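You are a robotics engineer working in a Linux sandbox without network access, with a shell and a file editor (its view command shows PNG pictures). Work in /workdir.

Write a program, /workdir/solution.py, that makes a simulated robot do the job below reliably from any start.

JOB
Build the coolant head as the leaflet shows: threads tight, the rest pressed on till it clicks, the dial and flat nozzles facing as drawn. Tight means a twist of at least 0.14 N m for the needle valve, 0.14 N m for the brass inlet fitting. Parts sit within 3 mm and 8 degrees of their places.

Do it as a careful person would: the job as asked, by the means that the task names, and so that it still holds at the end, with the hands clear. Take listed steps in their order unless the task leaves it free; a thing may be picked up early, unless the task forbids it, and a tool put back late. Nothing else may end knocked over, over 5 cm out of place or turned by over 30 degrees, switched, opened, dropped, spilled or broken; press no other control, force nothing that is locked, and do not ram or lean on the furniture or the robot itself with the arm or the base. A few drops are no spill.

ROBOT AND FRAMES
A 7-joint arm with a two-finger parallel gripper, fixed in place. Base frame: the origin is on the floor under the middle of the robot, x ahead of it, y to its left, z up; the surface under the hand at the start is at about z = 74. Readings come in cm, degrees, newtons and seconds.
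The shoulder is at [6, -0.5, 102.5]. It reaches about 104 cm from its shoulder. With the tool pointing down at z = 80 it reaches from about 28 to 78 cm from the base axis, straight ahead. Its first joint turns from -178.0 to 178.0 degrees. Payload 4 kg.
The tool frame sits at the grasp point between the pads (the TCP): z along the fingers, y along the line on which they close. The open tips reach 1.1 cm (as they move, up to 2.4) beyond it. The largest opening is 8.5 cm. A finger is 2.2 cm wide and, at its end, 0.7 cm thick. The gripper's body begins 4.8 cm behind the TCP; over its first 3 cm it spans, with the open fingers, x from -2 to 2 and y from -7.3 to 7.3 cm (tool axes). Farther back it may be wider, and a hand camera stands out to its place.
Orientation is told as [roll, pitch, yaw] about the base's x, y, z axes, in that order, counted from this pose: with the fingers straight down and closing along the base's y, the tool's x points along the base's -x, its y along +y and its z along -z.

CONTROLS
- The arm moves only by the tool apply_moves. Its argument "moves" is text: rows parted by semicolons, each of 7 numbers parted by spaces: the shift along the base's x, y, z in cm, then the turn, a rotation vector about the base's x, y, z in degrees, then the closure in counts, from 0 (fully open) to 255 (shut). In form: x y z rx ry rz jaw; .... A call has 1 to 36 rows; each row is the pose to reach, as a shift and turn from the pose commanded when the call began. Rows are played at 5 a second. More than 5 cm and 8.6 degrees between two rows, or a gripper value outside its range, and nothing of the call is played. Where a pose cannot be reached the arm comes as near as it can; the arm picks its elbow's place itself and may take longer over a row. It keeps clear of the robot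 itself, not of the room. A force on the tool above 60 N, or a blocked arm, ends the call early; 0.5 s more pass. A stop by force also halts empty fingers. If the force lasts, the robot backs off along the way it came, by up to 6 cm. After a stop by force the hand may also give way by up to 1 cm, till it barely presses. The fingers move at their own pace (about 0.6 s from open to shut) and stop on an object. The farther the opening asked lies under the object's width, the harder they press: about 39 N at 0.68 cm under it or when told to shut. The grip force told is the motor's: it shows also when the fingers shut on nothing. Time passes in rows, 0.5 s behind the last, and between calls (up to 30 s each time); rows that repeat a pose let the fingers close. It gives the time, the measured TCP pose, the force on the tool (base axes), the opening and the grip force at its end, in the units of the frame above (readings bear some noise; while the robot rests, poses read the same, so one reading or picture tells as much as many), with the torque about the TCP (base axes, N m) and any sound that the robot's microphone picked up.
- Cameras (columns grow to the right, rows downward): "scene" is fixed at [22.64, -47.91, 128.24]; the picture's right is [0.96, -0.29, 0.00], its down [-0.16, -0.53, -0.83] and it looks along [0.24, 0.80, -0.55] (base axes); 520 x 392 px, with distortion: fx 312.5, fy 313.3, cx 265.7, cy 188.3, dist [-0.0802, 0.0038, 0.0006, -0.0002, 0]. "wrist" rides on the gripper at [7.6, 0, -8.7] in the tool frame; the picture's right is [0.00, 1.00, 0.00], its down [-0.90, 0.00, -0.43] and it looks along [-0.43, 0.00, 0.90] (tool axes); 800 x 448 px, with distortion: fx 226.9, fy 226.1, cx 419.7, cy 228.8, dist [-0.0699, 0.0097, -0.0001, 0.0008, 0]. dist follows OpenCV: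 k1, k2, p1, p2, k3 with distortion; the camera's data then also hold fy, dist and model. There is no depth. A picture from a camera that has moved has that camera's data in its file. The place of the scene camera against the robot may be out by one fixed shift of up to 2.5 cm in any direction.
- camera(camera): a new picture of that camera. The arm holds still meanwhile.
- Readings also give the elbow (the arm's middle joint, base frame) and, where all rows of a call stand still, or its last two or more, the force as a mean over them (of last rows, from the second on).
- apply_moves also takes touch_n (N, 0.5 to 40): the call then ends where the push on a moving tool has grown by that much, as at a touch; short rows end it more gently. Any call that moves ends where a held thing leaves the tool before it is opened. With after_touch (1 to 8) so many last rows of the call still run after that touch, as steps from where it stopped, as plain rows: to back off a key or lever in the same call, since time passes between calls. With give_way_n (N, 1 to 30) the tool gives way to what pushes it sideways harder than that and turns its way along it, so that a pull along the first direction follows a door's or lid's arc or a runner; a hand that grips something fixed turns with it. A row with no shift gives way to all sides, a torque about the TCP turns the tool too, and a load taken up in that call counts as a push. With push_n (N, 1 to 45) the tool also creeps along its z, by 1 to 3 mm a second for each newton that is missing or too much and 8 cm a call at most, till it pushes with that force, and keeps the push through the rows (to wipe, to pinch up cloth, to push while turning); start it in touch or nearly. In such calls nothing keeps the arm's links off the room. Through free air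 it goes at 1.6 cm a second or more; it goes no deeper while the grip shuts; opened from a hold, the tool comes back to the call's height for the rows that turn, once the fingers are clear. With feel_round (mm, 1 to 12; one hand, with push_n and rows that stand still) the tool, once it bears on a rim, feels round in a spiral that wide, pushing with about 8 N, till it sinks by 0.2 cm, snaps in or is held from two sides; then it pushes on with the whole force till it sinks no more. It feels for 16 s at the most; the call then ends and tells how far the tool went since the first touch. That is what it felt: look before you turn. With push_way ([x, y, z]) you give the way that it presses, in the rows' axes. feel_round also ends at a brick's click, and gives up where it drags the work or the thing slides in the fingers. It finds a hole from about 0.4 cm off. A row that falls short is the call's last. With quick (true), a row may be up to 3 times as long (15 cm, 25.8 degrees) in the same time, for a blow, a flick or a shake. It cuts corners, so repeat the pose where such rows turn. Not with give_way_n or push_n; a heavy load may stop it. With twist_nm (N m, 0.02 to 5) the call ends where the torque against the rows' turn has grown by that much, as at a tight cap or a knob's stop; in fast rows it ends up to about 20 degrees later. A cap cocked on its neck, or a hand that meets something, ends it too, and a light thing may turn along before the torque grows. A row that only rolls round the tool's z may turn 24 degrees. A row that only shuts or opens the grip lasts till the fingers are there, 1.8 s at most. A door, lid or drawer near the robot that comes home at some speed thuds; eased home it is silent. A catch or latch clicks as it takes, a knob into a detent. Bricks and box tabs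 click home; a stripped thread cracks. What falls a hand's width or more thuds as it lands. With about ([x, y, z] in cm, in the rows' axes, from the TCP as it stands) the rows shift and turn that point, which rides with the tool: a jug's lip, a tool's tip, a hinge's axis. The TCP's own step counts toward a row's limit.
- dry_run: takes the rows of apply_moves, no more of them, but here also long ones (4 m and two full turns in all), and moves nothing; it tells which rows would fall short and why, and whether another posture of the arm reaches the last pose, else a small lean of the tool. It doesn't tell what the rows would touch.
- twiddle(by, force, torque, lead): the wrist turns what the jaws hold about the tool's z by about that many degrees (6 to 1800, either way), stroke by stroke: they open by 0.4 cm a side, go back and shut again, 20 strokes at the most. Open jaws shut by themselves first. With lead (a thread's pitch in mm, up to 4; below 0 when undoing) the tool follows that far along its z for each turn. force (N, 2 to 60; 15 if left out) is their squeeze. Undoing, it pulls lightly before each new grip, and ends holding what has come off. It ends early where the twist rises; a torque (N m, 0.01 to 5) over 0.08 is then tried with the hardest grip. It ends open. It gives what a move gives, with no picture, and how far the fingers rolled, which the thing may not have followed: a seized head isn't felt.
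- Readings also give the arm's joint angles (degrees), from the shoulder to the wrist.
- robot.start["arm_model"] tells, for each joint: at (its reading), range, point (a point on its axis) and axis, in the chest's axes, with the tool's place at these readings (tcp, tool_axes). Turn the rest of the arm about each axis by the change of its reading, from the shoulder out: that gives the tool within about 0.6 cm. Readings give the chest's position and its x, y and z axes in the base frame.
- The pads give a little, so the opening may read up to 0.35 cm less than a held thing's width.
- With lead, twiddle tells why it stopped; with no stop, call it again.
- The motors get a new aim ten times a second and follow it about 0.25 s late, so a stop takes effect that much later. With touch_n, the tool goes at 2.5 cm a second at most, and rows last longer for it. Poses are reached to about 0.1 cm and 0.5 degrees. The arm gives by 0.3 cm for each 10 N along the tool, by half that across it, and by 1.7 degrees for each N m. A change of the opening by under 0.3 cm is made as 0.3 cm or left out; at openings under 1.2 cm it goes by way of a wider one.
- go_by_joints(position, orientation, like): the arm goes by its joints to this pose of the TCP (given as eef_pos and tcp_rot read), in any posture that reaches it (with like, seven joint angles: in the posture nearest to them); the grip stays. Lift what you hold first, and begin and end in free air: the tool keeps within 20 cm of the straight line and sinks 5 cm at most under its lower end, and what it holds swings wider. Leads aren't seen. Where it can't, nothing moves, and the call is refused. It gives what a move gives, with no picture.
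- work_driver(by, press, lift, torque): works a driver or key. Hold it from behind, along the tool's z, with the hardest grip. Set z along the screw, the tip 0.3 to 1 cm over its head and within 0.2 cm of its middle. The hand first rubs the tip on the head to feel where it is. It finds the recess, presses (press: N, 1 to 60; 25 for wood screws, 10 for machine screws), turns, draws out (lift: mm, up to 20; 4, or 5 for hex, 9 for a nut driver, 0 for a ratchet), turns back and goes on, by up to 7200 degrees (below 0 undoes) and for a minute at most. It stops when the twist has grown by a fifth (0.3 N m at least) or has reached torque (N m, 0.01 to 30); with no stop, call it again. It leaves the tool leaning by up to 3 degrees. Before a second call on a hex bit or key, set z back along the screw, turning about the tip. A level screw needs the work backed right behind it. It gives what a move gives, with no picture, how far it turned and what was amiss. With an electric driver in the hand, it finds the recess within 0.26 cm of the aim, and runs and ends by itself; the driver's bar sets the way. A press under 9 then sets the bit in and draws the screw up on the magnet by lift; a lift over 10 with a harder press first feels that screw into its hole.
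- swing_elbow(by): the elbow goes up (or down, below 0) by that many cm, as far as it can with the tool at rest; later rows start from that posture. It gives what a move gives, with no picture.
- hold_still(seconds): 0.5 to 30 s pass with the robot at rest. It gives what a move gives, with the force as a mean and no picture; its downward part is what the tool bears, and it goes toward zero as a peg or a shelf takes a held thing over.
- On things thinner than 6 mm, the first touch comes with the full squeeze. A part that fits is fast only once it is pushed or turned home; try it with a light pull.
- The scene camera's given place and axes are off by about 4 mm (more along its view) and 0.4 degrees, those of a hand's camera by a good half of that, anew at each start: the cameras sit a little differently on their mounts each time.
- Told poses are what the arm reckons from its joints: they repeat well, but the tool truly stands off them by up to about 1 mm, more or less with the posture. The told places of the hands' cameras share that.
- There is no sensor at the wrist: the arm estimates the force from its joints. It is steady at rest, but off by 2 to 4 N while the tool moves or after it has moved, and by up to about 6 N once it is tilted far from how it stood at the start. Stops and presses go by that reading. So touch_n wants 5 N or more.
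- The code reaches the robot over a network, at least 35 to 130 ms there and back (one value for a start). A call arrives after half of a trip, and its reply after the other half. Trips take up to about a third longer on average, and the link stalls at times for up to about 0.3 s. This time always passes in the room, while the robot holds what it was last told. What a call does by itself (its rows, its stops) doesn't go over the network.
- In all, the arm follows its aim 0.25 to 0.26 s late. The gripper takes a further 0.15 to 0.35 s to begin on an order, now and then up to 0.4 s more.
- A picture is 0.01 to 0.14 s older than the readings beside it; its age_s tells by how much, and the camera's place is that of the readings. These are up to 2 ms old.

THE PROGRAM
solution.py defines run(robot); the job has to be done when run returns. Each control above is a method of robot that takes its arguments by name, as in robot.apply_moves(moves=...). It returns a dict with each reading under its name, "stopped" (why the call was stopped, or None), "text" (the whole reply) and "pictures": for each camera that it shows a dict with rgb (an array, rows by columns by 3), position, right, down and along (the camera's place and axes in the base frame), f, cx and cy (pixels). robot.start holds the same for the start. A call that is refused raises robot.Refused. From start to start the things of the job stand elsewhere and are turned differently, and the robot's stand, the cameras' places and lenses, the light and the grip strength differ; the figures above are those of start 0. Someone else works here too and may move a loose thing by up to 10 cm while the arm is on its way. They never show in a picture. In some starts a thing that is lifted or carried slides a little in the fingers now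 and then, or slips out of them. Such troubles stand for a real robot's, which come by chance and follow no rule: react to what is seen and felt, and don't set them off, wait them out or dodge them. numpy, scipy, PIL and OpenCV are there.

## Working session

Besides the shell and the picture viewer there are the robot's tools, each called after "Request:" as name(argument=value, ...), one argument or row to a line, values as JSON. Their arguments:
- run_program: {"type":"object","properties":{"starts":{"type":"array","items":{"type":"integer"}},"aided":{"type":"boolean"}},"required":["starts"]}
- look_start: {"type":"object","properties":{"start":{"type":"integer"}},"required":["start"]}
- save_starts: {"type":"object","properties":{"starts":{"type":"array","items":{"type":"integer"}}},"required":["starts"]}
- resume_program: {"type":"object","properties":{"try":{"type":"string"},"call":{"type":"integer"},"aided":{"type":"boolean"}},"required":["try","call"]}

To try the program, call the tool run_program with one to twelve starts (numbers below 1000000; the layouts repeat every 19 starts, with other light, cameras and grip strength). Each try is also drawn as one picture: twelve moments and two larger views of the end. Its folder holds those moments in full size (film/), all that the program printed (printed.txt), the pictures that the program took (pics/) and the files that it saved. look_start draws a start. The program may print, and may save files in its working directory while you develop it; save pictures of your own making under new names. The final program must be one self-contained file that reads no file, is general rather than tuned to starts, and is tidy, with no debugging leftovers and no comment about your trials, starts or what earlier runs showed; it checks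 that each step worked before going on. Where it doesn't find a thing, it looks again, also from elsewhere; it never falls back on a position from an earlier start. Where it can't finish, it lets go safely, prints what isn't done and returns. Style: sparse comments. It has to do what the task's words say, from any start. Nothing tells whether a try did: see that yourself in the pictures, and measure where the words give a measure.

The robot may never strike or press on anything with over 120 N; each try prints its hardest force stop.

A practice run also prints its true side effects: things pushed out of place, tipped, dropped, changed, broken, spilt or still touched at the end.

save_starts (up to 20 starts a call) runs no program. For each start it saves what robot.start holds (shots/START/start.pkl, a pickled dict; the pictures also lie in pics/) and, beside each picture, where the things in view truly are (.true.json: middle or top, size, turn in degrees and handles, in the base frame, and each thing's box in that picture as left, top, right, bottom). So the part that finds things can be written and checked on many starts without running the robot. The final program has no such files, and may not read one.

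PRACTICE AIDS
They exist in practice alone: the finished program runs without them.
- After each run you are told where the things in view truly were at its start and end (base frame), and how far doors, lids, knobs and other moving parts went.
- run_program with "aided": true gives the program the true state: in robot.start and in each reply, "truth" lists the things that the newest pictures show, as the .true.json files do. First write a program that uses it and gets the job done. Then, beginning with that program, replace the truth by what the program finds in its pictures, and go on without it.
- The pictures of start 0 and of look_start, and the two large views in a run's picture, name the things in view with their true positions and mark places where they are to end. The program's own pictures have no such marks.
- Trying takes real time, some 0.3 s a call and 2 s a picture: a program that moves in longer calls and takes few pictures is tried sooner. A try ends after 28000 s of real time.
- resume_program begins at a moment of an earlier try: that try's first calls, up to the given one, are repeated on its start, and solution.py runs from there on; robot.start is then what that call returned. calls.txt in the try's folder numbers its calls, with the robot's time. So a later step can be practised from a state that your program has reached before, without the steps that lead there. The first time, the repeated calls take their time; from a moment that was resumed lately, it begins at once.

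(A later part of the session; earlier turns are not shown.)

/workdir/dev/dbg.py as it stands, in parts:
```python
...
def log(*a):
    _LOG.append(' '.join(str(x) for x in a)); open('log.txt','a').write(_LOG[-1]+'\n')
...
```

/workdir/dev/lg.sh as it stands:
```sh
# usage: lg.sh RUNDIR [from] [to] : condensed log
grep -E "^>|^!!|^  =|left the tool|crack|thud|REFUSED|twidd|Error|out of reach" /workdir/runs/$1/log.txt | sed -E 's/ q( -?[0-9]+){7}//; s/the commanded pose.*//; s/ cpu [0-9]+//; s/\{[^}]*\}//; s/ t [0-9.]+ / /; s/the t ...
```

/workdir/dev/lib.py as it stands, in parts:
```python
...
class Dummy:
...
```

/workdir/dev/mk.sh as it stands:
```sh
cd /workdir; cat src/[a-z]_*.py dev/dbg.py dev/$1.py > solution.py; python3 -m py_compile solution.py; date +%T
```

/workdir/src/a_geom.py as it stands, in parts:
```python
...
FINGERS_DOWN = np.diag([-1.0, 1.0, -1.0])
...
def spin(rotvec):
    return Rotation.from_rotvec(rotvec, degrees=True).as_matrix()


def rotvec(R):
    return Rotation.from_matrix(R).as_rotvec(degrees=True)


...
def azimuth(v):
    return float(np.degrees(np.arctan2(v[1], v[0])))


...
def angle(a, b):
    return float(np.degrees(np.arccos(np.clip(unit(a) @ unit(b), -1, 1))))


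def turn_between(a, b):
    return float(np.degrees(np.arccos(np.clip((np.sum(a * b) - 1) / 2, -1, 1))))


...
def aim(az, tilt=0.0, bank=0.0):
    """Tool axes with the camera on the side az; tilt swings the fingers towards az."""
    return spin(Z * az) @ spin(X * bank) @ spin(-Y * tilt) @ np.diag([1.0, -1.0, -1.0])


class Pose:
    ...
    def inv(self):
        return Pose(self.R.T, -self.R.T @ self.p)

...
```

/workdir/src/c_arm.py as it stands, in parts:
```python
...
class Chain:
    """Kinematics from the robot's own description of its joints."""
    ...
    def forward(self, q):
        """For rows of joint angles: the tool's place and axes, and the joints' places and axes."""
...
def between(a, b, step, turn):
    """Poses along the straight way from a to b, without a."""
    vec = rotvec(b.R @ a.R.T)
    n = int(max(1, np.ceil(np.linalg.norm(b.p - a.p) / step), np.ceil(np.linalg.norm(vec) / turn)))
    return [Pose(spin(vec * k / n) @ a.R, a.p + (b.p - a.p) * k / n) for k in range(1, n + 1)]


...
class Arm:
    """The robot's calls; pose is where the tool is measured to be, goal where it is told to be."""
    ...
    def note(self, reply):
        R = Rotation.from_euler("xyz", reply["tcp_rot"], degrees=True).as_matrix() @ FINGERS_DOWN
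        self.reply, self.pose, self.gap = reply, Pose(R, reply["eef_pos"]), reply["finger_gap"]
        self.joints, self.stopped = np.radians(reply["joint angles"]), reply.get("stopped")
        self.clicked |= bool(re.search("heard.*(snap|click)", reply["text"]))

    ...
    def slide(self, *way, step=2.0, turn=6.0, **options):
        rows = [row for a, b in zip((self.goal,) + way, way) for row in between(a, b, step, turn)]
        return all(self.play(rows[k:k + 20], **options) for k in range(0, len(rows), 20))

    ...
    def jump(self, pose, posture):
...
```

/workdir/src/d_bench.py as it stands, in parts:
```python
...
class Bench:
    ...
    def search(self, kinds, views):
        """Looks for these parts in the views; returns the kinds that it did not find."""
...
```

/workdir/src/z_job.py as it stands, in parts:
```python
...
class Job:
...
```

```bash
cd /workdir; sh dev/lg.sh 020_start38 | grep -v "^ = stock" | sed -n '3,82p'; grep -h REFUSED runs/020_start43/log.txt | head -12 | cut -c1-200; grep -B3 -m1 REFUSED runs/020_start43/log.txt | cut -c1-200
```

```text
> take valve G(r0.4 c0.9 t28 w2.6 o5.0 sq1)
 = refit 0 valve like 0.98 sight 1.00 moved [-0.11 -0.06 0. ] turn 0.9 
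 = inhand 1 valve like 0.90 -> 0.90 lat 0.02 ax 0.06 turn 0.2
 = letgo end [-0.02 0.07 -0.82]
> fasten valve
 = refit 2 valve like 0.97 sight 0.66 moved [-0. -0.02 0. ] turn 4.0 
 #58 twidd p 54.17 28.0 81.31 gap 3.84 roll: 143.0 strokes: 3 stopped: TIGHT
> take valve G(r0.4 c0.9 t28 w2.6 o5.0 sq1)
 = refit 3 valve like 0.94 sight 1.00 moved [0.06 0.08 0. ] turn 0.2 
 = inhand 4 valve like 0.91 -> 0.91 lat 0.01 ax -0.05 turn 0.7
 = letgo end [-0.03 0.14 -0.75]
> fasten valve
 = refit 5 valve like 0.97 sight 0.42 moved [0. 0.05 0. ] turn 1.1 
 #86 twidd p 54.16 22.66 81.36 gap 3.84 roll: 143.0 strokes: 3 stopped: TIGHT
> take valve G(r0.6 c1.0 t31 w2.6 o5.0 sq1)
 = refit 6 valve like 0.96 sight 1.00 moved [0.09 0. 0. ] turn 0.0 
 = inhand 7 valve like 0.85 -> 0.92 lat 0.08 ax -0.15 turn 2.2
 = letgo end [ 0.02 0.11 -0.58]
> fasten valve
 = refit 8 valve like 0.96 sight 0.65 moved [0.15 0.01 0. ] turn 4.6 
 #115 twidd p 54.16 17.28 81.61 gap 3.84 roll: 144.0 strokes: 3 stopped: TIGHT
> take valve G(r0.1 c0.1 t20 w2.6 o5.0 sq0)
 = refit 9 valve like 0.93 sight 1.00 moved [-0.01 -0.08 0. ] turn 0.6 
> lay_down
> take valve G(r0.0 c0.8 t45 w2.6 o5.0 sq1)
 = refit 10 valve like 0.98 sight 1.00 moved [ 0.07 -0.06 0. ] turn 0.3 
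 = inhand 11 valve like 0.91 -> 0.92 lat 0.00 ax -0.12 turn 0.3
 = letgo end [ 0.05 0.12 -0.69]
> fasten valve
 = refit 12 valve like 0.96 sight 0.65 moved [0.08 0.01 0. ] turn 4.6 
 #157 twidd p 54.19 11.93 81.44 gap 3.84 roll: 143.0 strokes: 3 stopped: TIGHT
> take inlet fitting G(r0.0 c1.3 t38 w1.4 o3.8 sq1)
 = refit 13 inlet fitting like 0.98 sight 1.00 moved [-0.02 -0.06 0. ] turn 0.1 
 = inhand 14 inlet fitting like 0.94 -> 0.96 lat -0.12 ax -0.13 turn 1.3
 = letgo end [-0.07 0.05 -0.69]
> fasten inlet fitting
 = refit 15 inlet fitting like 0.87 sight 0.54 moved [ 0.09 -0.03 0. ] turn 2.8 
 #188 twidd p 56.45 33.47 80.38 gap 4.13 roll: 159.0 strokes: 3 stopped: TIGHT
> take stopper G(r0.2 c0.1 t20 w3.1 o5.5 sq0)
 = refit 16 stopper like 0.92 sight 0.99 moved [-0.06 -0.11 0. ] turn 5.7 
> lay_down
> take stopper G(r0.0 c1.3 t51 w2.0 o4.4 sq1)
 = refit 17 stopper like 0.97 sight 0.99 moved [-0.08 -0.32 0. ] turn 2.8 
 = inhand 18 stopper like 0.91 -> 0.92 lat -0.06 ax -0.25 turn 0.5
 = push 10 feel lat -0.03 rad 0.05 dz -1.04 held Fz 1.2 sunk 1.43
 = letgo end [ 0.07 0.1 -1.43]
> fasten stopper
 = refit 19 stopper like 0.94 sight 0.22 moved [0.17 0.03 0. ] turn 0.0 
 = push 30 lat -0.05 rad -0.12 dz -0.65 CLICK Fz 28.9 
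> take pressure gauge G(r0.4 c1.6 t28 w4.2 o6.6 sq1)
 = bright 1.0 0.36
 = refit 20 pressure gauge like 0.99 sight 1.00 moved [-0.04 0.09 0. ] turn 0.3 
 #246 go_by_joints REFUSED [58.79 4.69 92.61] [-27. 53. -7. 78. -50. 85. -46.]
 #248 go_by_joints REFUSED [ 58.79 4.69 110.61] [-27. 41. -7. 66. -52. 99. -65.]
 = inhand 21 pressure gauge like 0.93 -> 0.93 lat 0.07 ax 0.02 turn 0.8
 = push 10 feel lat 0.01 rad 0.07 dz -1.41 held Fz 1.6 sunk 1.45
 = letgo end [-0.04 0.19 -1.45]
 = bright 1 1.30
 = bright -1 0.12
> fasten pressure gauge
 = refit 22 pressure gauge like 0.95 sight 0.57 moved [-0.13 -0.06 0. ] turn 0.3 
 = push 30 lat -0.06 rad -0.04 dz -0.11 CLICK Fz 30.6 
> take stub hose G(r0.0 c1.3 t51 w2.0 o4.4 sq1)
 = refit 23 stub hose like 0.93 sight 1.00 moved [ 0.05 -0.09 0. ] turn 0.1 
 = inhand 24 stub hose like 0.91 -> 0.92 lat 0.07 ax -0.08 turn 1.0
 = push 10 feel lat -0.05 rad 0.12 dz -1.49 held Fz 1.0 sunk 1.50
 = letgo end [-0.07 0.25 -1.5 ]
> fasten stub hose
 = refit 25 stub hose like 0.94 sight 0.99 moved [ 0.05 -0.03 0. ] turn 2.9 
 = push 30 lat -0.06 rad -0.00 dz -0.16 CLICK Fz 30.4 
> take short hose G(r0.0 c0.1 t15 w2.0 o4.4 sq1)
 = refit 26 short hose like 0.96 sight 0.99 moved [-0.05 -0.29 0. ] turn 0.9 
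 = inhand 27 short hose like 0.89 -> 0.96 lat 0.09 ax 0.27 turn 0.4
 = push 10 feel lat -0.08 rad -0.02 dz -1.31 Fz 7.5 sunk 1.33
 = push 30 lat 0.13 rad 0.02 dz -0.17 CLICK Fz 29.0 sunk 1.49
 = letgo end [ 0.2 0.06 -1.49]
> take medium hose G(r0.0 c0.1 t0 w2.0 o4.4 sq1)
 = refit 28 medium hose like 0.97 sight 1.00 moved [ 0.04 -0.31 0. ] turn 0.5 
 = inhand 29 medium hose like 0.91 -> 0.97 lat 0.04 ax -0.01 turn 0.7
 = push 30 lat 0.02 rad -0.16 dz -0.13 CLICK Fz 29.3 sunk 1.70
   #41 go_by_joints REFUSED it found no way there; nothing moved [53.14 17.76 84.66] [   2.   33.  -29.  124.  -75.  -20. -108.]
   #43 go_by_joints REFUSED it found no way there; nothing moved [53.14 17.76 91.66] [  -3.   24.  -34.  119. -116.  -20.  -68.]
   #45 go_by_joints REFUSED it found no way there; nothing moved [53.14 17.76 84.66] [   2.   33.  -29.  124.  -75.  -20. -108.]
   #46 go_by_joints REFUSED it found no way there; nothing moved [53.14 17.76 84.66] [ -0.  34. -32. 123. 104.  22.  74.]
   #48 go_by_joints REFUSED it found no way there; nothing moved [ 53.14  17.76 109.66] [-30.  14. -65.  98.  29.  48. 150.]
   #49 go_by_joints REFUSED it found no way there; nothing moved [ 53.38  -4.03 114.17] [ 20.  15.   0.  85.  41.  80. -22.]
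   #77 go_by_joints REFUSED it found no way there; nothing moved [53.58 11.59 94.57] [ -2.  23.   7. 113. -58.  46. -69.]
   #79 go_by_joints REFUSED it found no way there; nothing moved [ 53.58  11.59 109.57] [  1.  11.  11.  97. -43.  64. -94.]
   #81 go_by_joints REFUSED it found no way there; nothing moved [ 36.14  47.9  140.37] [ 25.  15.   0.  85. -97.  80.  10.]
   #82 go_by_joints REFUSED it found no way there; nothing moved [53.58 11.59 84.57] [ 15.  38.  32. 119. -84.  54. -41.]
   #84 go_by_joints REFUSED it found no way there; nothing moved [53.58 11.59 98.57] [ 22.  21.  39. 110. -62.  60. -69.]
   #85 go_by_joints REFUSED it found no way there; nothing moved [ 62.45  38.64 110.85] [  34.   20.    0.  100. -110.    0.   24.]
   #39 apply 4r [0 0 4.5 0 0 0 255]  t 102.1 p 45.26 36.0 81.23 q 76 55 18 85 34 58 -126 F -1.7 -0.2 0.2 gap 2.57
> insert  cpu 32
   #40 apply 9r [-0.08 -0.02 14.01 0.12 0.03 0 255]  t 104.5 p 45.2 35.96 95.24 q 76 42 19 81 33 72 -116 F -2.5 0.7 0.9 gap 2.57
   #41 go_by_joints REFUSED it found no way there; nothing moved [53.14 17.76 84.66] [   2.   33.  -29.  124.  -75.  -20. -108.]
```

View /workdir/runs/020_start38/fits.jpg

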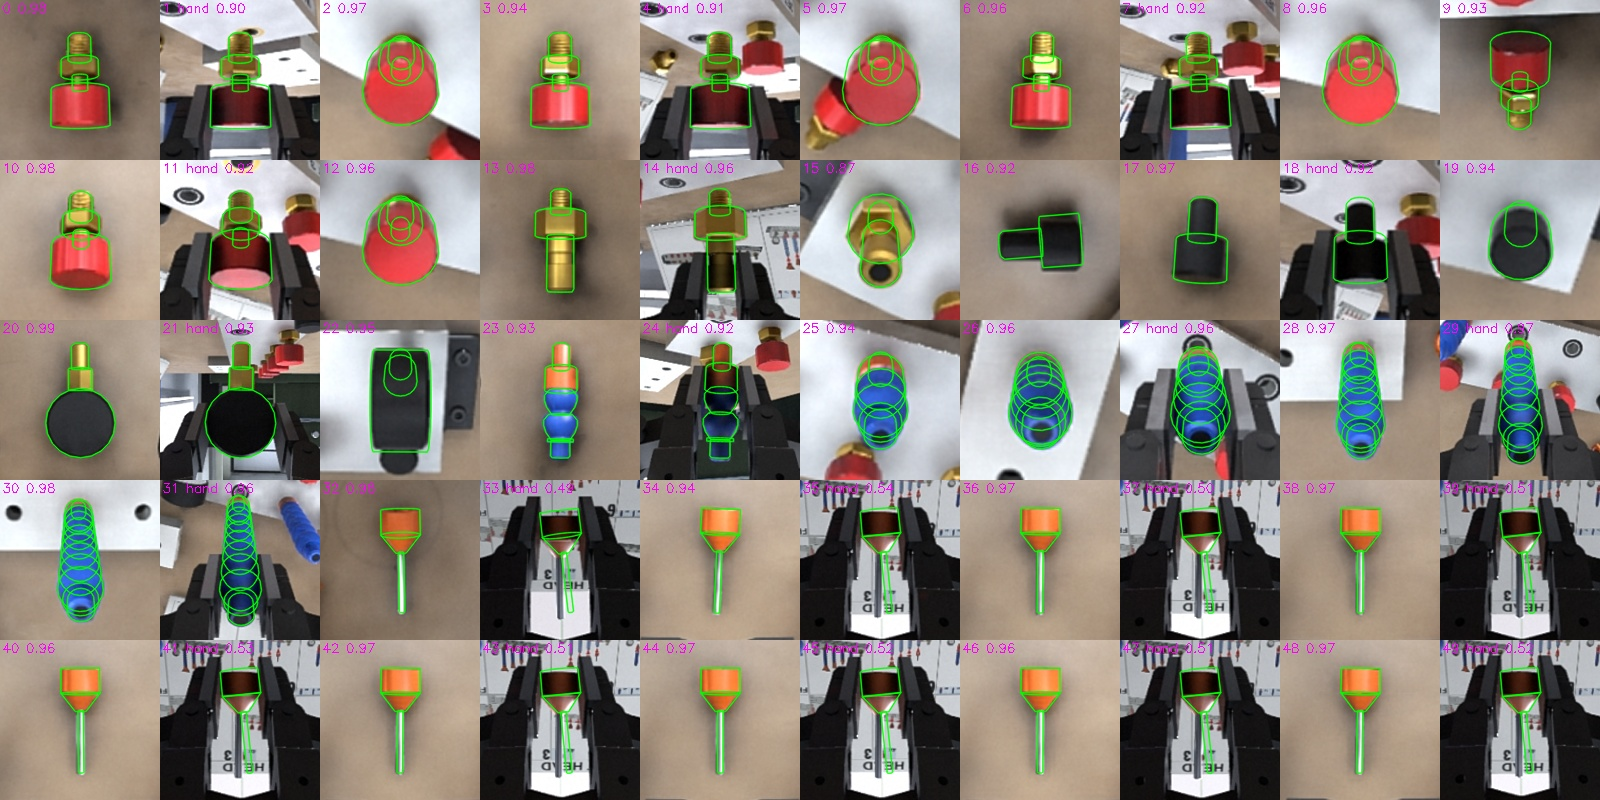

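```bash
cd /workdir && cat > tmp/r1.py <<'EOF'
exec(open('dev/lib.py').read())
rows=[]
for d in sorted(glob.glob('runs/020_*')):
    n=int(d.split('start')[1]); ch=Job(Dummy(n)).arm.chain; q=None; gap=8.5; jaw=0
    for l in open(d+'/log.txt'):
        m=re.search(r' q((?: -?\d+){7})',l)
        j=re.search(r'apply \d+r \[.* (\d+)\]',l)
        if j: jaw=int(j.group(1))
        if 'twidd' in l: jaw=0
        if 'REFUSED' in l and 'go_by' in l:
            t=np.array([float(v) for v in re.findall(r'\[([^\]]*)\]',l)[-1].split()]); rows.append((n,0,jaw==255,q,t,ch))
        elif m:
            new=np.array([float(v) for v in m.group(1).split()])
            if 'go_by' in l and q is not None and 'stopped' not in l: rows.append((n,1,jaw==255,q,new,ch))
            q=new
out=[]
for n,ok,held,a,b,ch in rows:
    q=np.radians(np.linspace(a,b,40)); p,R=ch.forward(q)[:2]; c=p[-1]-p[0]; s=np.clip((p-p[0])@c/(c@c+1e-9),0,1)
    dev=np.linalg.norm(p-p[0]-s[:,None]*c,axis=1).max(); sink=p[[0,-1],2].min()-p[:,2].min()
    tilt=np.degrees(np.arccos(-R[:,2,2])); up=R[0].T@Z; tip=np.degrees(np.arccos(np.clip((R@up)[:,2],-1,1)))
    up2=R[-1].T@Z; tip2=np.degrees(np.arccos(np.clip((R@up2)[:,2],-1,1)))
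    out.append((n,ok,held,dev,sink,tilt.max()-tilt[[0,-1]].max(),tip.max(),tip.max()-tip[-1],np.abs(b-a).max(),np.abs(b-a).sum(),turn_between(R[0],R[-1])))
o=np.array(out,float); np.set_printoptions(precision=0)
print('n ok held dev sink tiltover tipmax tipover dqmax dqsum turn')
for ok,held in ((1,0),(1,1),(0,0),(0,1)):
    s=o[(o[:,1]==ok)&(o[:,2]==held)]
    print('ok',ok,'held',held,len(s))
    if len(s): print(np.percentile(s[:,3:],[0,10,50,90,100],axis=0))
s=np.unique(np.round(o[o[:,1]==0]),axis=0); print(s[::3].astype(int))
EOF
python3 tmp/r1.py
```

```text
n ok held dev sink tiltover tipmax tipover dqmax dqsum turn
ok 1 held 0 257
[[  0.   0.   0.   0.   0.   2.   3.   1.]
 [  1.   0.   0.   1.   0.  25.  29.  17.]
 [  2.   0.   0.  26.   0.  66. 184.  75.]
 [  8.   2.   0.  51.   2. 155. 376. 153.]
 [ 17.   4.   5.  97.  53. 300. 523. 180.]]
ok 1 held 1 182
[[  0.   0.   0.   0.   0.  13.  43.   3.]
 [  1.   0.   0.   3.   0.  78. 191.  74.]
 [  6.   0.   0.  90.   0.  98. 252. 116.]
 [ 11.   2.   1. 102.   3. 199. 369. 164.]
 [ 15.   4.   9. 107.  36. 251. 523. 179.]]
ok 0 held 0 0
ok 0 held 1 105
[[  1.   0.   0.  15.   0.  52. 160.  27.]
 [  2.   0.   0.  22.   0.  62. 168.  61.]
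 [  9.   0.   1.  50.   0. 132. 296. 103.]
 [ 17.   1.   7. 102.   8. 208. 404. 162.]
 [ 17.   4.  18. 103.  26. 268. 555. 166.]]
[[ 38   0   1   2   0   0  90   0 193 319 122]
 [ 38   0   1   9   0   0 102   0 179 404 120]
 [ 39   0   1   3   0   0 102   0 197 375 164]
 [ 39   0   1   3   0   0 102   0 198 380 162]
 [ 39   0   1   3   1   0 102   0 227 352 163]
 [ 39   0   1   4   1   0 102   0 232 404 162]
 [ 39   0   1   5   3   0 102   0 185 405 162]
 [ 39   0   1   6   4   0 101   0 184 404 162]
 [ 39   0   1   8   0   1 103   0  78 234 133]
 [ 39   0   1  13   2   0  22  14  82 277  83]
 [ 40   0   1   3   0   0  77   0 114 213 132]
 [ 41   0   1   5   1   0  27  26 215 359 165]
 [ 43   0   1   1   0   0  26   0  52 167  58]
 [ 43   0   1   2   0   0  26   0  52 160  65]
 [ 43   0   1   2   0   2  27   0  62 168  61]
 [ 43   0   1  10   0   2  75   0 123 369 126]
 [ 43   0   1  14   0   2  50   1 132 284 102]
 [ 43   0   1  14   0   7  42   8 132 297  88]
 [ 43   0   1  15   0   2  50   1 132 296  94]
 [ 43   0   1  16   0   2  50   1 132 304  89]
 [ 43   0   1  17   0   7  42   8 132 266 117]
 [ 43   0   1  17   0   9  15  14  96 331 126]
 [ 43   0   1  17   1   3  92  16 149 479 138]]
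```

```bash
cd /workdir && grep -E "#(4[0-9]|5[0-2]|7[5-9]|8[0-9]|9[0-9]|10[0-9]) |^>" runs/020_start43/log.txt | sed -E 's/it found no way there; nothing moved//; s/ F .*gap/ gap/; s/ t [0-9.]+//; s/ +/ /g' | sed -n 4,62p | cut -c1-130
```

```text
> insert cpu 32
 #40 apply 9r [-0.08 -0.02 14.01 0.12 0.03 0 255] p 45.2 35.96 95.24 q 76 42 19 81 33 72 -116 gap 2.57
 #41 go_by_joints REFUSED [53.14 17.76 84.66] [ 2. 33. -29. 124. -75. -20. -108.]
 #42 apply 5r [-0.06 -0.04 7.01 0.06 0.08 -0.1 255] p 45.15 35.9 102.23 q 76 38 19 75 33 79 -109 gap 2.57
 #43 go_by_joints REFUSED [53.14 17.76 91.66] [ -3. 24. -34. 119. -116. -20. -68.]
 #44 go_by dq 1 p 31.89 35.0 108.73 q 40 15 2 85 -21 80 -109 gap 2.57
 #45 go_by_joints REFUSED [53.14 17.76 84.66] [ 2. 33. -29. 124. -75. -20. -108.]
 #46 go_by_joints REFUSED [53.14 17.76 84.66] [ -0. 34. -32. 123. 104. 22. 74.]
 #47 apply 9r [-0.05 -0.05 14.01 -0.2 -0.14 -0.19 255] p 31.83 34.92 122.72 q 40 16 2 58 -22 105 -118 gap 2.57
 #48 go_by_joints REFUSED [ 53.14 17.76 109.66] [-30. 14. -65. 98. 29. 48. 150.]
 #49 go_by_joints REFUSED [ 53.38 -4.03 114.17] [ 20. 15. 0. 85. 41. 80. -22.]
 #50 go_by dq 1 p 53.11 17.76 88.67 q 46 25 30 123 -70 10 -119 gap 2.57
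 #51 apply 2r [0 0 -4 0 0 0 255] p 53.11 17.74 84.7 q 46 31 31 125 -112 12 -79 gap 2.57
 #52 camera
> fasten needle valve cpu 32
> take needle valve G(r0.1 c0.9 t38 w2.6 o5.0 sq1) cpu 34
 #75 apply 4r [0 0 4.5 0 0 0 255] p 44.13 23.35 81.35 q 62 37 11 129 -83 -28 22 gap 2.57
> insert cpu 34
 #76 apply 2r [-0 -0.05 2.03 0.1 0.09 -0.2 255] p 44.08 23.35 83.35 q 62 34 11 129 -90 -28 30 gap 2.57
 #77 go_by_joints REFUSED [53.58 11.59 94.57] [ -2. 23. 7. 113. -58. 46. -69.]
 #78 apply 7r [-0.05 0 10 0 0 -0.1 255] p 43.98 23.32 93.33 q 58 18 4 123 -118 -37 65 gap 2.57
 #79 go_by_joints REFUSED [ 53.58 11.59 109.57] [ 1. 11. 11. 97. -43. 64. -94.]
 #80 apply 4r [-0.1 -0.03 6.98 -0 0 0.1 255] p 43.93 23.29 100.33 q 54 11 0 117 -130 -46 82 gap 2.57
 #81 go_by_joints REFUSED [ 36.14 47.9 140.37] [ 25. 15. 0. 85. -97. 80. 10.]
 #82 go_by_joints REFUSED [53.58 11.59 84.57] [ 15. 38. 32. 119. -84. 54. -41.]
 #83 apply 3r [-0.05 -0.03 4 0 0 0 255] p 43.93 23.28 104.37 q 53 7 -1 112 -135 -52 90 gap 2.57
 #84 go_by_joints REFUSED [53.58 11.59 98.57] [ 22. 21. 39. 110. -62. 60. -69.]
 #85 go_by_joints REFUSED [ 62.45 38.64 110.85] [ 34. 20. 0. 100. -110. 0. 24.]
> back_off cpu 34
> lay_down cpu 34
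 #86 go_by_joints REFUSED [ 65.88 33.09 110.86] [ 29. 20. 0. 100. -88. 0. 108.]
 #87 go_by_joints REFUSED [ 65.88 33.09 110.86] [ 29. 20. 0. 100. -88. 0. 108.]
 #88 go_by_joints REFUSED [ 65.88 33.09 110.86] [ 29. 20. 0. 100. -88. 0. 108.]
 #89 go_by_joints REFUSED [ 37.53 44. 127.85] [ 22. 15. 0. 85. -73. 80. 95.]
 #90 go_by_joints REFUSED [ 37.53 44. 127.85] [ 22. 15. 0. 85. -73. 80. 95.]
 #91 go_by_joints REFUSED [ 37.53 44. 127.85] [ 22. 15. 0. 85. -73. 80. 95.]
> back_off cpu 35
> lay_down cpu 35
 #92 go_by_joints REFUSED [ 53.73 29.31 135.62] [ -1. 15. 0. 85. -88. 80. 107.]
 #93 go_by_joints REFUSED [ 53.73 29.31 135.62] [ -1. 15. 0. 85. -88. 80. 107.]
 #94 go_by_joints REFUSED [ 53.73 29.31 135.62] [ -1. 15. 0. 85. -88. 80. 107.]
 #95 go_by_joints REFUSED [ 55.53 22.05 128.1 ] [ -9. 15. 0. 85. -73. 80. 95.]
 #96 go_by_joints REFUSED [ 55.53 22.05 128.1 ] [ -9. 15. 0. 85. -73. 80. 95.]
 #97 go_by_joints REFUSED [ 55.53 22.05 128.1 ] [ -9. 15. 0. 85. -73. 80. 95.]
> back_off cpu 35
> lay_down cpu 35
 #98 go_by_joints REFUSED [ 63.06 37.75 110.86] [ 33. 20. 0. 100. -87. 0. 106.]
 #99 go_by_joints REFUSED [ 63.06 37.75 110.86] [ 33. 20. 0. 100. -87. 0. 106.]
 #100 go_by_joints REFUSED [ 63.06 37.75 110.86] [ 33. 20. 0. 100. -87. 0. 106.]
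> back_off cpu 35
> lay_down cpu 35
 #101 go_by_joints REFUSED [ 61. 40.68 110.86] [ 36. 20. 0. 100. -87. 0. 107.]
 #102 go_by_joints REFUSED [ 61. 40.68 110.86] [ 36. 20. 0. 100. -87. 0. 107.]
 #103 go_by_joints REFUSED [ 61. 40.68 110.86] [ 36. 20. 0. 100. -87. 0. 107.]
 #104 go_by_joints REFUSED [ 65.5 33.78 110.86] [ 30. 20. 0. 100. -73. 0. 95.]
 #105 go_by_joints REFUSED [ 65.5 33.78 110.86] [ 30. 20. 0. 100. -73. 0. 95.]
 #106 go_by_joints REFUSED [ 65.5 33.78 110.86] [ 30. 20. 0. 100. -73. 0. 95.]
> back_off cpu 35
> lay_down cpu 35
```

```bash
cd /workdir && python3 - <<'EOF'
s=open('tmp/r1.py').read()
s=s[:s.index('out=[]')]+'''
out=[]
for n,ok,held,a,b,ch in rows:
    if not held: continue
    q=np.radians(np.linspace(a,b,40)); p,R=ch.forward(q)[:2]
    v=rotvec(R[-1]@R[0].T); S=np.array([spin(v*t)@R[0] for t in np.linspace(0,1,40)])
    D=np.degrees(np.arccos(np.clip((np.einsum('aij,bij->ab',R,S)-1)/2,-1,1)))
    Dz=np.degrees(np.arccos(np.clip(R[:,:,2]@S[:,:,2].T,-1,1)))
    up=R[:,2,:]; us=S[:,2,:]; Du=np.degrees(np.arccos(np.clip(up@us.T,-1,1)))
    tot=sum(turn_between(x,y) for x,y in zip(R,R[1:]))
    ue=min(1,1)*np.minimum(np.degrees(np.arccos(np.clip(up@up[0],-1,1))),np.degrees(np.arccos(np.clip(up@up[-1],-1,1)))).max()
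    out.append((n,ok,D.min(1).max(),np.diag(D).max(),Dz.min(1).max(),Du.min(1).max(),np.diag(Du).max(),tot-np.linalg.norm(v),ue,angle(up[0],up[-1]),a[5]*b[5]<=0,*(b-a)))
o=np.array(out,float)
print('n ok | slerp slerpT z up upT extra ue upturn flip dq')
for ok in (1,0):
    s=o[o[:,1]==ok]; print(ok,len(s)); print(np.percentile(np.abs(s[:,2:]),[0,10,50,90,100],axis=0).astype(int))
s=np.unique(np.round(o[(o[:,1]==0)&(o[:,10]==0)]),axis=0); print(s[::2].astype(int))
s=np.unique(np.round(o[(o[:,1]==1)&((o[:,10]==1)|(o[:,2]>45))]),axis=0); print(s[::2].astype(int))
'''
open('tmp/r2.py','w').write(s)
EOF
python3 tmp/r2.py
```

```text
n ok | slerp slerpT z up upT extra ue upturn flip dq
1 182
[[  0   0   0   0   0   0   0   0   0   1   0   0   0   0   0   0]
 [  3   4   2   1   2   0   2   0   0   6   7   7   3   6   3  18]
 [ 11  11   7   7   8   2  50  89   0  29  29  22  12  54  12  58]
 [113 176  18  49  57 100  57 102   0  46  52  38  61  99  44 199]
 [153 179  51  69  91 266  69 107   1 105  68  61  81 160 107 251]]
0 105
[[  5   5   2   4   5   1  12   0   0   1   1   0   1   0   0   1]
 [  7   7   2   7   7   1  15  15   0  17   8   1   4  27   8   5]
 [ 19  20  10  14  20  10  32  48   1  45  13   2  23  48  57  18]
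 [100 177  21  62  85  42  62 102   1  72  33  42  35  90 132 207]
 [136 179  36  67  92 183  67 103   1  91  38  82  55 149 132 268]]
[[  38    0  123  177   27   61   69  128   61   91    0  -22    8   28   -6  -55   -6 -212]
 [  38    0  126  178   34   67   71  135   67  102    0   44  -37  -17   45   60  -22  169]
 [  39    0   10   10    5    9    9    2   57  102    0  -22   20    3   35   27  -48   78]
 [  39    0   11   11    5    9   10    2   58  103    0  -23   20    2   36   27  -48   78]
 [  39    0   98  178   12   67   92   35   67  102    0  -40  -14  -31   11   78   12  149]
 [  39    0   99  176    5   63   86   41   63  103    0  -51  -13  -29   -5    0  -28  228]
 [  39    0   99  177    5   63   88   39   63  102    0  -51  -12  -29   -5   -1  -26  227]
 [  39    0   99  178   12   66   91   35   66  102    0   39   15   31  -10  -76  -11 -151]
 [  39    0   99  179    3   64   88   42   64  102    0   76   16   67   -4  -56   -1 -185]
 [  39    0  100  177    3   62   86   39   62  102    0  -53  -33  -35    4   46   -8  197]
 [  39    0  100  177    3   62   86   40   62  102    0  -54  -34  -36    4   46   -8  198]
 [  39    0  100  179    2   62   85   41   62  102    0   91   15   81   12   -9   10 -223]
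 [  39    0  101  177    3   63   86   42   63  102    0   54   33   37   -4  -46    8 -198]
 [  40    0   12   12   12   11   12    3   48   77    0    8  -12   26   21   12   20  114]
 [  41    0   99  179   14   26   27   35   26    2    0   31  -36    6   55  -47   -9 -201]
 [  41    0  111  176   14   57   69   90   57   89    0   39  -17   44   11  -56  -22 -192]
 [  42    0  124  177   19   57   61  132   57   91    0  -20  -38   35   24  -30  -10 -198]
 [  43    0  134  178   28   31   37  182   31   14    0  -40   19  -34   38  125  -58  183]]
[[  38    1  116  179   20   65   79  113   65   76    0   -2  -26   17   66  -79  -23 -156]
 [  38    1  132  175   39   60   66  168   60   76    0  -19  -26   18   66  -96  -44 -167]
 [  39    1   97  176    9   65   90   34   65  102    0   42   12   31   -3  -27   22 -197]
 [  39    1  106  177   17   51   66   65   51   77    0   -9    1   23    3  -51   15 -147]
 [  39    1  138  177   52   69   73  187   69   90    0  -61  -13   24   62  -94  -25 -156]
 [  40    1  107  179    2    3    3   78    3    1    0   46   -2  -25   61   24  -53  139]
 [  40    1  114  175   12   56   64  101   56   90    0   23  -24   47   12   -5  -22 -219]
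 [  40    1  119  176   14   50   55  118   50   76    0  -22  -30   31    8  -10    3 -205]
 [  40    1  139  177    1    1    1  205    1    0    0    7   -8  -25   20   24  -10  242]
 [  41    1   90  176   11   61   91    7   61  102    1  105  -35   61   49   82  -24   57]
 [  41    1  106  175    9   48   61   74   48   76    0    4  -25   35   -4  -10   12 -205]
 [  41    1  107  176   10   49   61   73   49   76    0    2  -24   29   -4   -2    8 -213]
 [  41    1  113  176    8   56   65   92   56   90    0   52  -17   61    1   -6  -21 -231]
 [  41    1  136  177   35   69   73  192   69   76    0   -4  -24   33   56 -109  -33 -175]
 [  42    1   94  178    1    1    1   17    1    1    0   65  -13  -15   62   11  -48  113]
 [  42    1  117  177   12   49   56  110   49   77    0  -12  -35   37    5   -7   11 -211]
 [  42    1  124  176   18   57   60  135   57   90    0  -11  -26   45   20   -7  -19 -208]
 [  42    1  134  178   34   56   59  177   56   76    0  -54  -26   14   66  -64  -37 -174]]
```

```bash
cd /workdir && cat > dev/e10.py <<'EOF'
def run(robot):
    arm=Arm(robot); arm.jaw=255; ch=arm.chain
    def go(q):
        p,R=ch.forward(np.radians(q)[None])[:2]; t=arm.reply['t']; a=np.degrees(arm.joints)
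        ok=arm.jump(Pose(R[0],p[0]),np.radians(q))
        return ok,round(arm.reply['t']-t,1),np.abs(np.degrees(arm.joints)-q).max().round()
    def creep(b):
        a=np.degrees(arm.joints); n=int(np.abs(b-a).max()/20)+1
        print(' creep',[go(a+(b-a)*k/n) for k in range(1,n+1)])
    print(np.degrees(arm.joints),arm.gap)
    for a,b in (((53,7,-1,112,-135,-52,90),(34,20,0,100,-110,0,24)),((54,11,0,117,-130,-46,82),(25,15,0,85,-97,80,10)),((40,16,2,58,-22,105,-118),(20,15,0,85,41,80,-22))):
        a,b=np.array(a,float),np.array(b,float)
        if a[5]>0: creep(np.array([25,15,0,85,-97,80,10.]))
        creep(a)
        for f in (1,.85,.7,.55,.4,.25):
            r=go(a+(b-a)*f)
            if r[0]: break
        print('pair',f,r,arm.gap)
EOF
sh dev/mk.sh e10; sed -n 68,78p runs/020_start43/calls.txt
```

```text
18:41:05
68 255.5 s apply_moves
69 256.9 s apply_moves
70 258.0 s apply_moves
71 260.0 s apply_moves
72 261.4 s apply_moves
73 262.7 s apply_moves
```

```bash
cd /workdir && tail -5 runs/020_start43/calls.txt; grep -E "apply|go_by " runs/020_start43/log.txt | tail -3 | cut -c1-150
```

```text
69 256.9 s apply_moves
70 258.0 s apply_moves
71 260.0 s apply_moves
72 261.4 s apply_moves
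73 262.7 s apply_moves
   #78 apply 7r [-0.05 0 10 0 0 -0.1 255]  t 260.0 p 43.98 23.32 93.33 q 58 18 4 123 -118 -37 65 F 0.5 0.6 -0.3 gap 2.57
   #80 apply 4r [-0.1 -0.03 6.98 -0 0 0.1 255]  t 261.4 p 43.93 23.29 100.33 q 54 11 0 117 -130 -46 82 F -2.5 1.6 1.9 gap 2.57
   #83 apply 3r [-0.05 -0.03 4 0 0 0 255]  t 262.7 p 43.93 23.28 104.37 q 53 7 -1 112 -135 -52 90 F -1.9 1.5 2.2 gap 2.57
```

Request:
resume_program(
  try="020_start43",
  call=72,
)

```text
start 43: the program ran to its end; ended at 257 s after 38 calls; force stops 0; side effects: ch valve3 is still touched; picture: runs/021_start43/film.png
truly, at the start (base frame, cm): needle valve middle [52.8, 53.0, 75.1], turned 128.0 degrees; needle valve middle [47.1, 34.6, 75.1], turned -79.0 degrees; needle valve middle [71.1, 34.0, 75.1], turned 129.0 degrees; needle valve middle [46.3, 23.0, 75.1], turned -50.0 degrees; brass inlet fitting middle [68.9, 11.0, 75.2], turned -119.0 degrees; pressure gauge middle [49.2, 15.0, 75.1], turned 0.0 degrees; stub coolant hose middle [50.8, 2.6, 75.0], turned 83.0 degrees; short coolant hose middle [74.1, -11.5, 79.6], turned -91.0 degrees; medium coolant hose middle [73.9, -25.9, 81.1], turned -91.0 degrees; long coolant hose middle [74.0, -16.3, 82.5], turned -91.0 degrees; needle nozzle middle [63.8, -13.9, 74.7], turned -79.0 degrees; round nozzle middle [64.5, -1.3, 74.9], turned -5.0 degrees; flat nozzle middle [37.9, -8.3, 74.8], turned 50.0 degrees; fan nozzle middle [37.1, -21.6, 74.8], turned -130.0 degrees; valve block middle [61.0, 39.5, 75.2], turned -90.0 degrees
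truly, at the end (base frame, cm): needle valve middle [52.8, 53.0, 75.1], turned 128.0 degrees; needle valve middle [54.2, 18.1, 78.3], turned -175.0 degrees; needle valve middle [71.1, 34.0, 75.1], turned 129.0 degrees; needle valve middle [46.1, 22.8, 98.6], turned -47.0 degrees; brass inlet fitting middle [68.9, 11.0, 75.2], turned -119.0 degrees; black stopper middle [60.0, 51.2, 75.0], turned 20.0 degrees; pressure gauge middle [49.2, 15.0, 75.1], turned 0.0 degrees; stub coolant hose middle [50.8, 2.6, 75.0], turned 83.0 degrees; short coolant hose middle [74.1, -11.5, 79.6], turned -91.0 degrees; medium coolant hose middle [73.9, -25.9, 81.1], turned -91.0 degrees; long coolant hose middle [74.0, -16.3, 82.5], turned -91.0 degrees; needle nozzle middle [63.8, -13.9, 74.7], turned -79.0 degrees; round nozzle middle [64.5, -1.3, 74.9], turned -5.0 degrees; flat nozzle middle [37.9, -8.3, 74.8], turned 50.0 degrees; fan nozzle middle [37.1, -21.6, 74.8], turned -130.0 degrees; valve block middle [61.0, 39.5, 75.2], turned -90.0 degrees
[  54.1   10.8    0.2  116.5 -130.3  -46.4   82.2] 2.57
 creep [(False, 0.0, np.float64(8.0))]
pair 0.25 (False, 0.0, np.float64(9.0)) 2.57
 creep [(False, 0.0, np.float64(0.0))]
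pair 0.25 (False, 0.0, np.float64(32.0)) 2.57
 creep [(False, 0.0, np.float64(18.0)), (False, 0.0, np.float64(36.0)), (False, 0.0, np.float64(54.0)), (False, 0.0, np.float64(72.0)), (False, 0.0, np.float64(90.0)), (False, 0.0, np.float64(108.0)), (False, 0.0, np.float64(126.0))]
 creep [(False, 0.0, np.float64(18.0)), (False, 0.0, np.float64(36.0)), (False, 0.0, np.float64(55.0)), (False, 0.0, np.float64(73.0)), (False, 0.0, np.float64(91.0)), (False, 0.0, np.float64(109.0)), (False, 0.0, np.float64(127.0)), (False, 0.0, np.float64(146.0)), (False, 0.0, np.float64(164.0)), (False, 0.0, np.float64(182.0)), (False, 0.0, np.float64(200.0))]
pair 0.25 (False, 0.0, np.float64(176.0)) 2.57
```

```bash
cd /workdir && cat > dev/e10.py <<'EOF'
def run(robot):
    arm=Arm(robot); arm.jaw=255; ch=arm.chain
    def zero(tag,like=True,d=1.0):
        pose=arm.pose+Z*d; a=Rotation.from_matrix(pose.R@FINGERS_DOWN).as_euler('xyz',degrees=True); q=np.degrees(arm.joints)
        try:
            arm.note(robot.go_by_joints(position=pose.p.tolist(),orientation=a.tolist(),**({'like':q.tolist()} if like else {}))); arm.goal=arm.pose; r='ok '+str(np.degrees(arm.joints).round())
        except robot.Refused as e: r='REF '+str(e)[:150]
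        print(tag,q.round(),'tilt %.0f'%angle(arm.pose.R[:,2],-Z),r)
    zero('like'); zero('nolike',False)
    print(robot.dry_run(moves='0 0 1 0 0 0 255')['text'][:400])
    start=arm.pose; end=Pose(aim(azimuth(start.R[:,0]),-10),start.p)
    for p in between(start,end,5,8):
        arm.slide(p); zero('step',d=.2)
EOF
sh dev/mk.sh e10
```

```text
18:44:11
```

Request:
resume_program(
  try="020_start43",
  call=72,
)

```text
start 43: the program ran to its end; ended at 268 s after 15 calls; force stops 0; side effects: ch valve3 is still touched; picture: runs/022_start43/film.png
truly, at the start (base frame, cm): needle valve middle [52.8, 53.0, 75.1], turned 128.0 degrees; needle valve middle [47.1, 34.6, 75.1], turned -79.0 degrees; needle valve middle [71.1, 34.0, 75.1], turned 129.0 degrees; needle valve middle [46.3, 23.0, 75.1], turned -50.0 degrees; brass inlet fitting middle [68.9, 11.0, 75.2], turned -119.0 degrees; pressure gauge middle [49.2, 15.0, 75.1], turned 0.0 degrees; stub coolant hose middle [50.8, 2.6, 75.0], turned 83.0 degrees; short coolant hose middle [74.1, -11.5, 79.6], turned -91.0 degrees; medium coolant hose middle [73.9, -25.9, 81.1], turned -91.0 degrees; long coolant hose middle [74.0, -16.3, 82.5], turned -91.0 degrees; needle nozzle middle [63.8, -13.9, 74.7], turned -79.0 degrees; round nozzle middle [64.5, -1.3, 74.9], turned -5.0 degrees; flat nozzle middle [37.9, -8.3, 74.8], turned 50.0 degrees; fan nozzle middle [37.1, -21.6, 74.8], turned -130.0 degrees; valve block middle [61.0, 39.5, 75.2], turned -90.0 degrees
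truly, at the end (base frame, cm): needle valve middle [52.8, 53.0, 75.1], turned 128.0 degrees; needle valve middle [54.2, 18.1, 78.3], turned -175.0 degrees; needle valve middle [71.1, 34.0, 75.1], turned 129.0 degrees; needle valve middle [44.1, 23.1, 99.8], turned -22.0 degrees; brass inlet fitting middle [68.9, 11.0, 75.2], turned -119.0 degrees; black stopper middle [60.0, 51.2, 75.0], turned 20.0 degrees; pressure gauge middle [49.2, 15.0, 75.1], turned 0.0 degrees; stub coolant hose middle [50.8, 2.6, 75.0], turned 83.0 degrees; short coolant hose middle [74.1, -11.5, 79.6], turned -91.0 degrees; medium coolant hose middle [73.9, -25.9, 81.1], turned -91.0 degrees; long coolant hose middle [74.0, -16.3, 82.5], turned -91.0 degrees; needle nozzle middle [63.8, -13.9, 74.7], turned -79.0 degrees; round nozzle middle [64.5, -1.3, 74.9], turned -5.0 degrees; flat nozzle middle [37.9, -8.3, 74.8], turned 50.0 degrees; fan nozzle middle [37.1, -21.6, 74.8], turned -130.0 degrees; valve block middle [61.0, 39.5, 75.2], turned -90.0 degrees
like [  54.   11.    0.  116. -130.  -46.   82.] tilt 38 ok [  54.   10.   -0.  115. -132.  -48.   84.]
nolike [  54.   10.   -0.  115. -132.  -48.   84.] tilt 38 ok [  54.    9.   -0.  114. -133.  -49.   86.]
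every row is in reach
step [  48.    9.   -1.  109. -146.  -50.  102.] tilt 30 ok [  48.    9.   -1.  109. -146.  -51.  102.]
step [  42.   11.   -2.  103. -158.  -54.  115.] tilt 22 ok [  42.   11.   -2.  103. -158.  -55.  115.]
step [  37.   14.   -2.   97. -167.  -61.  126.] tilt 14 ok [  34.   14.   -5.   97. -166.  -62.  125.]
step [  30.   17.   -6.   91. -174.  -68.  132.] tilt 6 ok [  27.   17.  -10.   91. -172.  -68.  131.]
step [  19.   22.  -16.   84. -176.  -76.  134.] tilt 2 ok [  18.   22.  -18.   84. -175.  -76.  133.]
step [  11.   28.  -27.   78. -175.  -84.  133.] tilt 10 ok [  11.   28.  -27.   78. -175.  -84.  133.]
```

```bash
cd /workdir && cat >> dev/dbg.py <<'EOF'
_ci=Chain.__init__
def _c(self,start,tool):
    _ci(self,start,tool); self.tool=Pose(np.eye(3),np.zeros(3))
    p,R=self.forward(np.radians(start['joint angles'])[None])[:2]
    _ci(self,start,Pose(R[0],p[0]).inv()*tool)
Chain.__init__=_c
EOF
cat > dev/e10.py <<'EOF'
def run(robot):
    arm=Arm(robot); arm.jaw=255; ch=arm.chain
    def go(q):
        p,R=ch.forward(np.radians(q)[None])[:2]; t=arm.reply['t']; a=np.degrees(arm.joints)
        ok=arm.jump(Pose(R[0],p[0]),np.radians(q))
        return int(ok),round(arm.reply['t']-t,1),int(np.abs(np.degrees(arm.joints)-q).max())
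    def creep(b):
        a=np.degrees(arm.joints); n=int(np.abs(b-a).max()/20)+1
        print(' creep',*[go(a+(b-a)*k/n) for k in range(1,n+1)])
    for a,b in (((53,7,-1,112,-135,-52,90),(34,20,0,100,-110,0,24)),((54,11,0,117,-130,-46,82),(25,15,0,85,-97,80,10)),((40,16,2,58,-22,105,-118),(20,15,0,85,41,80,-22))):
        a,b=np.array(a,float),np.array(b,float)
        if a[5]>0: creep(np.array([25,15,0,85,-97,80,10.]))
        creep(a)
        for f in (1,.85,.7,.55,.4,.25):
            r=go(a+(b-a)*f)
            if r[0]: break
        print('pair',f,r,arm.gap)
EOF
sh dev/mk.sh e10
```

```text
18:45:04
```

Request:
resume_program(
  try="020_start43",
  call=72,
)

```text
start 43: the program ran to its end; ended at 293 s after 22 calls; force stops 0; side effects: ch valve3 is still touched; picture: runs/023_start43/film.png
truly, at the start (base frame, cm): needle valve middle [52.8, 53.0, 75.1], turned 128.0 degrees; needle valve middle [47.1, 34.6, 75.1], turned -79.0 degrees; needle valve middle [71.1, 34.0, 75.1], turned 129.0 degrees; needle valve middle [46.3, 23.0, 75.1], turned -50.0 degrees; brass inlet fitting middle [68.9, 11.0, 75.2], turned -119.0 degrees; pressure gauge middle [49.2, 15.0, 75.1], turned 0.0 degrees; stub coolant hose middle [50.8, 2.6, 75.0], turned 83.0 degrees; short coolant hose middle [74.1, -11.5, 79.6], turned -91.0 degrees; medium coolant hose middle [73.9, -25.9, 81.1], turned -91.0 degrees; long coolant hose middle [74.0, -16.3, 82.5], turned -91.0 degrees; needle nozzle middle [63.8, -13.9, 74.7], turned -79.0 degrees; round nozzle middle [64.5, -1.3, 74.9], turned -5.0 degrees; flat nozzle middle [37.9, -8.3, 74.8], turned 50.0 degrees; fan nozzle middle [37.1, -21.6, 74.8], turned -130.0 degrees; valve block middle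 [61.0, 39.5, 75.2], turned -90.0 degrees
truly, at the end (base frame, cm): needle valve middle [52.8, 53.0, 75.1], turned 128.0 degrees; needle valve middle [54.2, 18.1, 78.3], turned -175.0 degrees; needle valve middle [71.1, 34.0, 75.1], turned 129.0 degrees; needle valve middle [50.6, 6.8, 110.9], turned -25.0 degrees; brass inlet fitting middle [68.9, 11.0, 75.2], turned -119.0 degrees; black stopper middle [60.0, 51.2, 75.0], turned 20.0 degrees; pressure gauge middle [49.2, 15.0, 75.1], turned 0.0 degrees; stub coolant hose middle [50.8, 2.6, 75.0], turned 83.0 degrees; short coolant hose middle [74.1, -11.5, 79.6], turned -91.0 degrees; medium coolant hose middle [73.9, -25.9, 81.1], turned -91.0 degrees; long coolant hose middle [74.0, -16.3, 82.5], turned -91.0 degrees; needle nozzle middle [63.8, -13.9, 74.7], turned -79.0 degrees; round nozzle middle [64.5, -1.3, 74.9], turned -5.0 degrees; flat nozzle middle [37.9, -8.3, 74.8], turned 50.0 degrees; fan nozzle middle [37.1, -21.6, 74.8], turned -130.0 degrees
 creep (1, 1.1, 0)
pair 1 (1, 4.5, 6) 2.57
 creep (1, 1.8, 3) (1, 1.9, 0) (1, 1.6, 1)
pair 0.55 (1, 4.9, 1) 2.57
 creep (1, 1.7, 2) (1, 1.7, 3) (1, 1.8, 2)
 creep (1, 1.7, 0) (1, 1.6, 1) (1, 1.7, 0) (1, 1.7, 0) (1, 1.7, 1) (1, 1.6, 0) (1, 1.7, 0)
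pair 0.7 (1, 4.4, 2) 2.57
```

```bash
cd /workdir && cat > tmp/r3.py <<'EOF'
exec(open('dev/lib.py').read())
rows=[]
for d in sorted(glob.glob('runs/020_*')):
    q=None; jaw=0; t0=0; plan=False
    for l in open(d+'/log.txt'):
        m=re.search(r' t ([\d.]+) p .* q((?: -?\d+){7})',l)
        j=re.search(r'apply \d+r \[.* (\d+)\]',l)
        if j: jaw=int(j.group(1))
        if 'twidd' in l: jaw=0
        if m:
            t=float(m.group(1)); new=np.array([float(v) for v in m.group(2).split()])
            if 'go_by' in l and q is not None and 'stopped' not in l: rows.append((jaw==255,np.abs(new-q).max(),t-t0,int(re.search(r'dq (\d+)',l).group(1))))
            q=new; t0=t
r=np.array(rows,float)
for h in (0,1):
    s=r[r[:,0]==h]; c=np.polyfit(s[:,1],s[:,2],1); e=s[:,2]-np.polyval(c,s[:,1]); e-=np.median(e)
    print(h,c,np.percentile(e,[0,5,25,75,95,100]),'dq',np.percentile(s[:,3],[50,90,99,100])); print(s[e>2][:,1:].T)
ch=Job(Dummy(43)).arm.chain
for a,b,fs in (((53,7,-1,112,-135,-52,90),(34,20,0,100,-110,0,24),(1,)),((54,11,0,117,-130,-46,82),(25,15,0,85,-97,80,10),(.55,.7)),((40,16,2,58,-22,105,-118),(20,15,0,85,41,80,-22),(.7,.85))):
  for f in fs:
    a,b=np.array(a,float),np.array(b,float); q=np.radians(np.linspace(a,a+(b-a)*f,40)); p,R=ch.forward(q)[:2]; c=p[-1]-p[0]; s=np.clip((p-p[0])@c/(c@c+1e-9),0,1)
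    tilt=np.degrees(np.arccos(-R[:,2,2])); up=R[0].T@Z; tip=np.degrees(np.arccos(np.clip((R@up)[:,2],-1,1)))
    print(f,'dev %.1f'%np.linalg.norm(p-p[0]-s[:,None]*c,axis=1).max(),'tilt',tilt[[0,10,20,30,-1]].round(),'tip',tip[[10,20,30,-1]].round(),'len %.0f'%np.linalg.norm(c))
EOF
python3 tmp/r3.py
```

```text
0 [0.05 0.84] [-0.45 -0.15 -0.01  0.1   0.25  0.85] dq [1. 2. 4. 6.]
[]
1 [0.05 1.04] [-0.74 -0.48 -0.18  0.21  3.62  6.04] dq [0.   1.   3.19 4.  ]
[[167.  156.   58.  119.   80.  147.  156.   93.   85.   84.   84.   80.  175.  105.  186.  174.  107. ]
 [ 14.2  14.1   8.5  10.6   8.6  11.1  12.8   8.4   8.8   8.8   9.    9.2  16.1  11.6  14.2  12.1   9.5]
 [  0.    0.    0.    0.    0.    0.    0.    0.    1.    1.    0.    0.    0.    4.    0.    1.    1. ]]
1 dev 0.7 tilt [38. 44. 50. 56. 60.] tip [18. 36. 52. 64.] len 25
0.55 dev 5.7 tilt [38. 44. 55. 67. 77.] tip [22. 41. 59. 72.] len 37
0.7 dev 8.9 tilt [38. 47. 62. 77. 87.] tip [27. 51. 71. 84.] len 43
0.7 dev 3.0 tilt [21. 10.  1. 12. 22.] tip [11. 22. 31. 37.] len 34
0.85 dev 4.1 tilt [21.  8.  6. 19. 31.] tip [14. 26. 35. 41.] len 40
```

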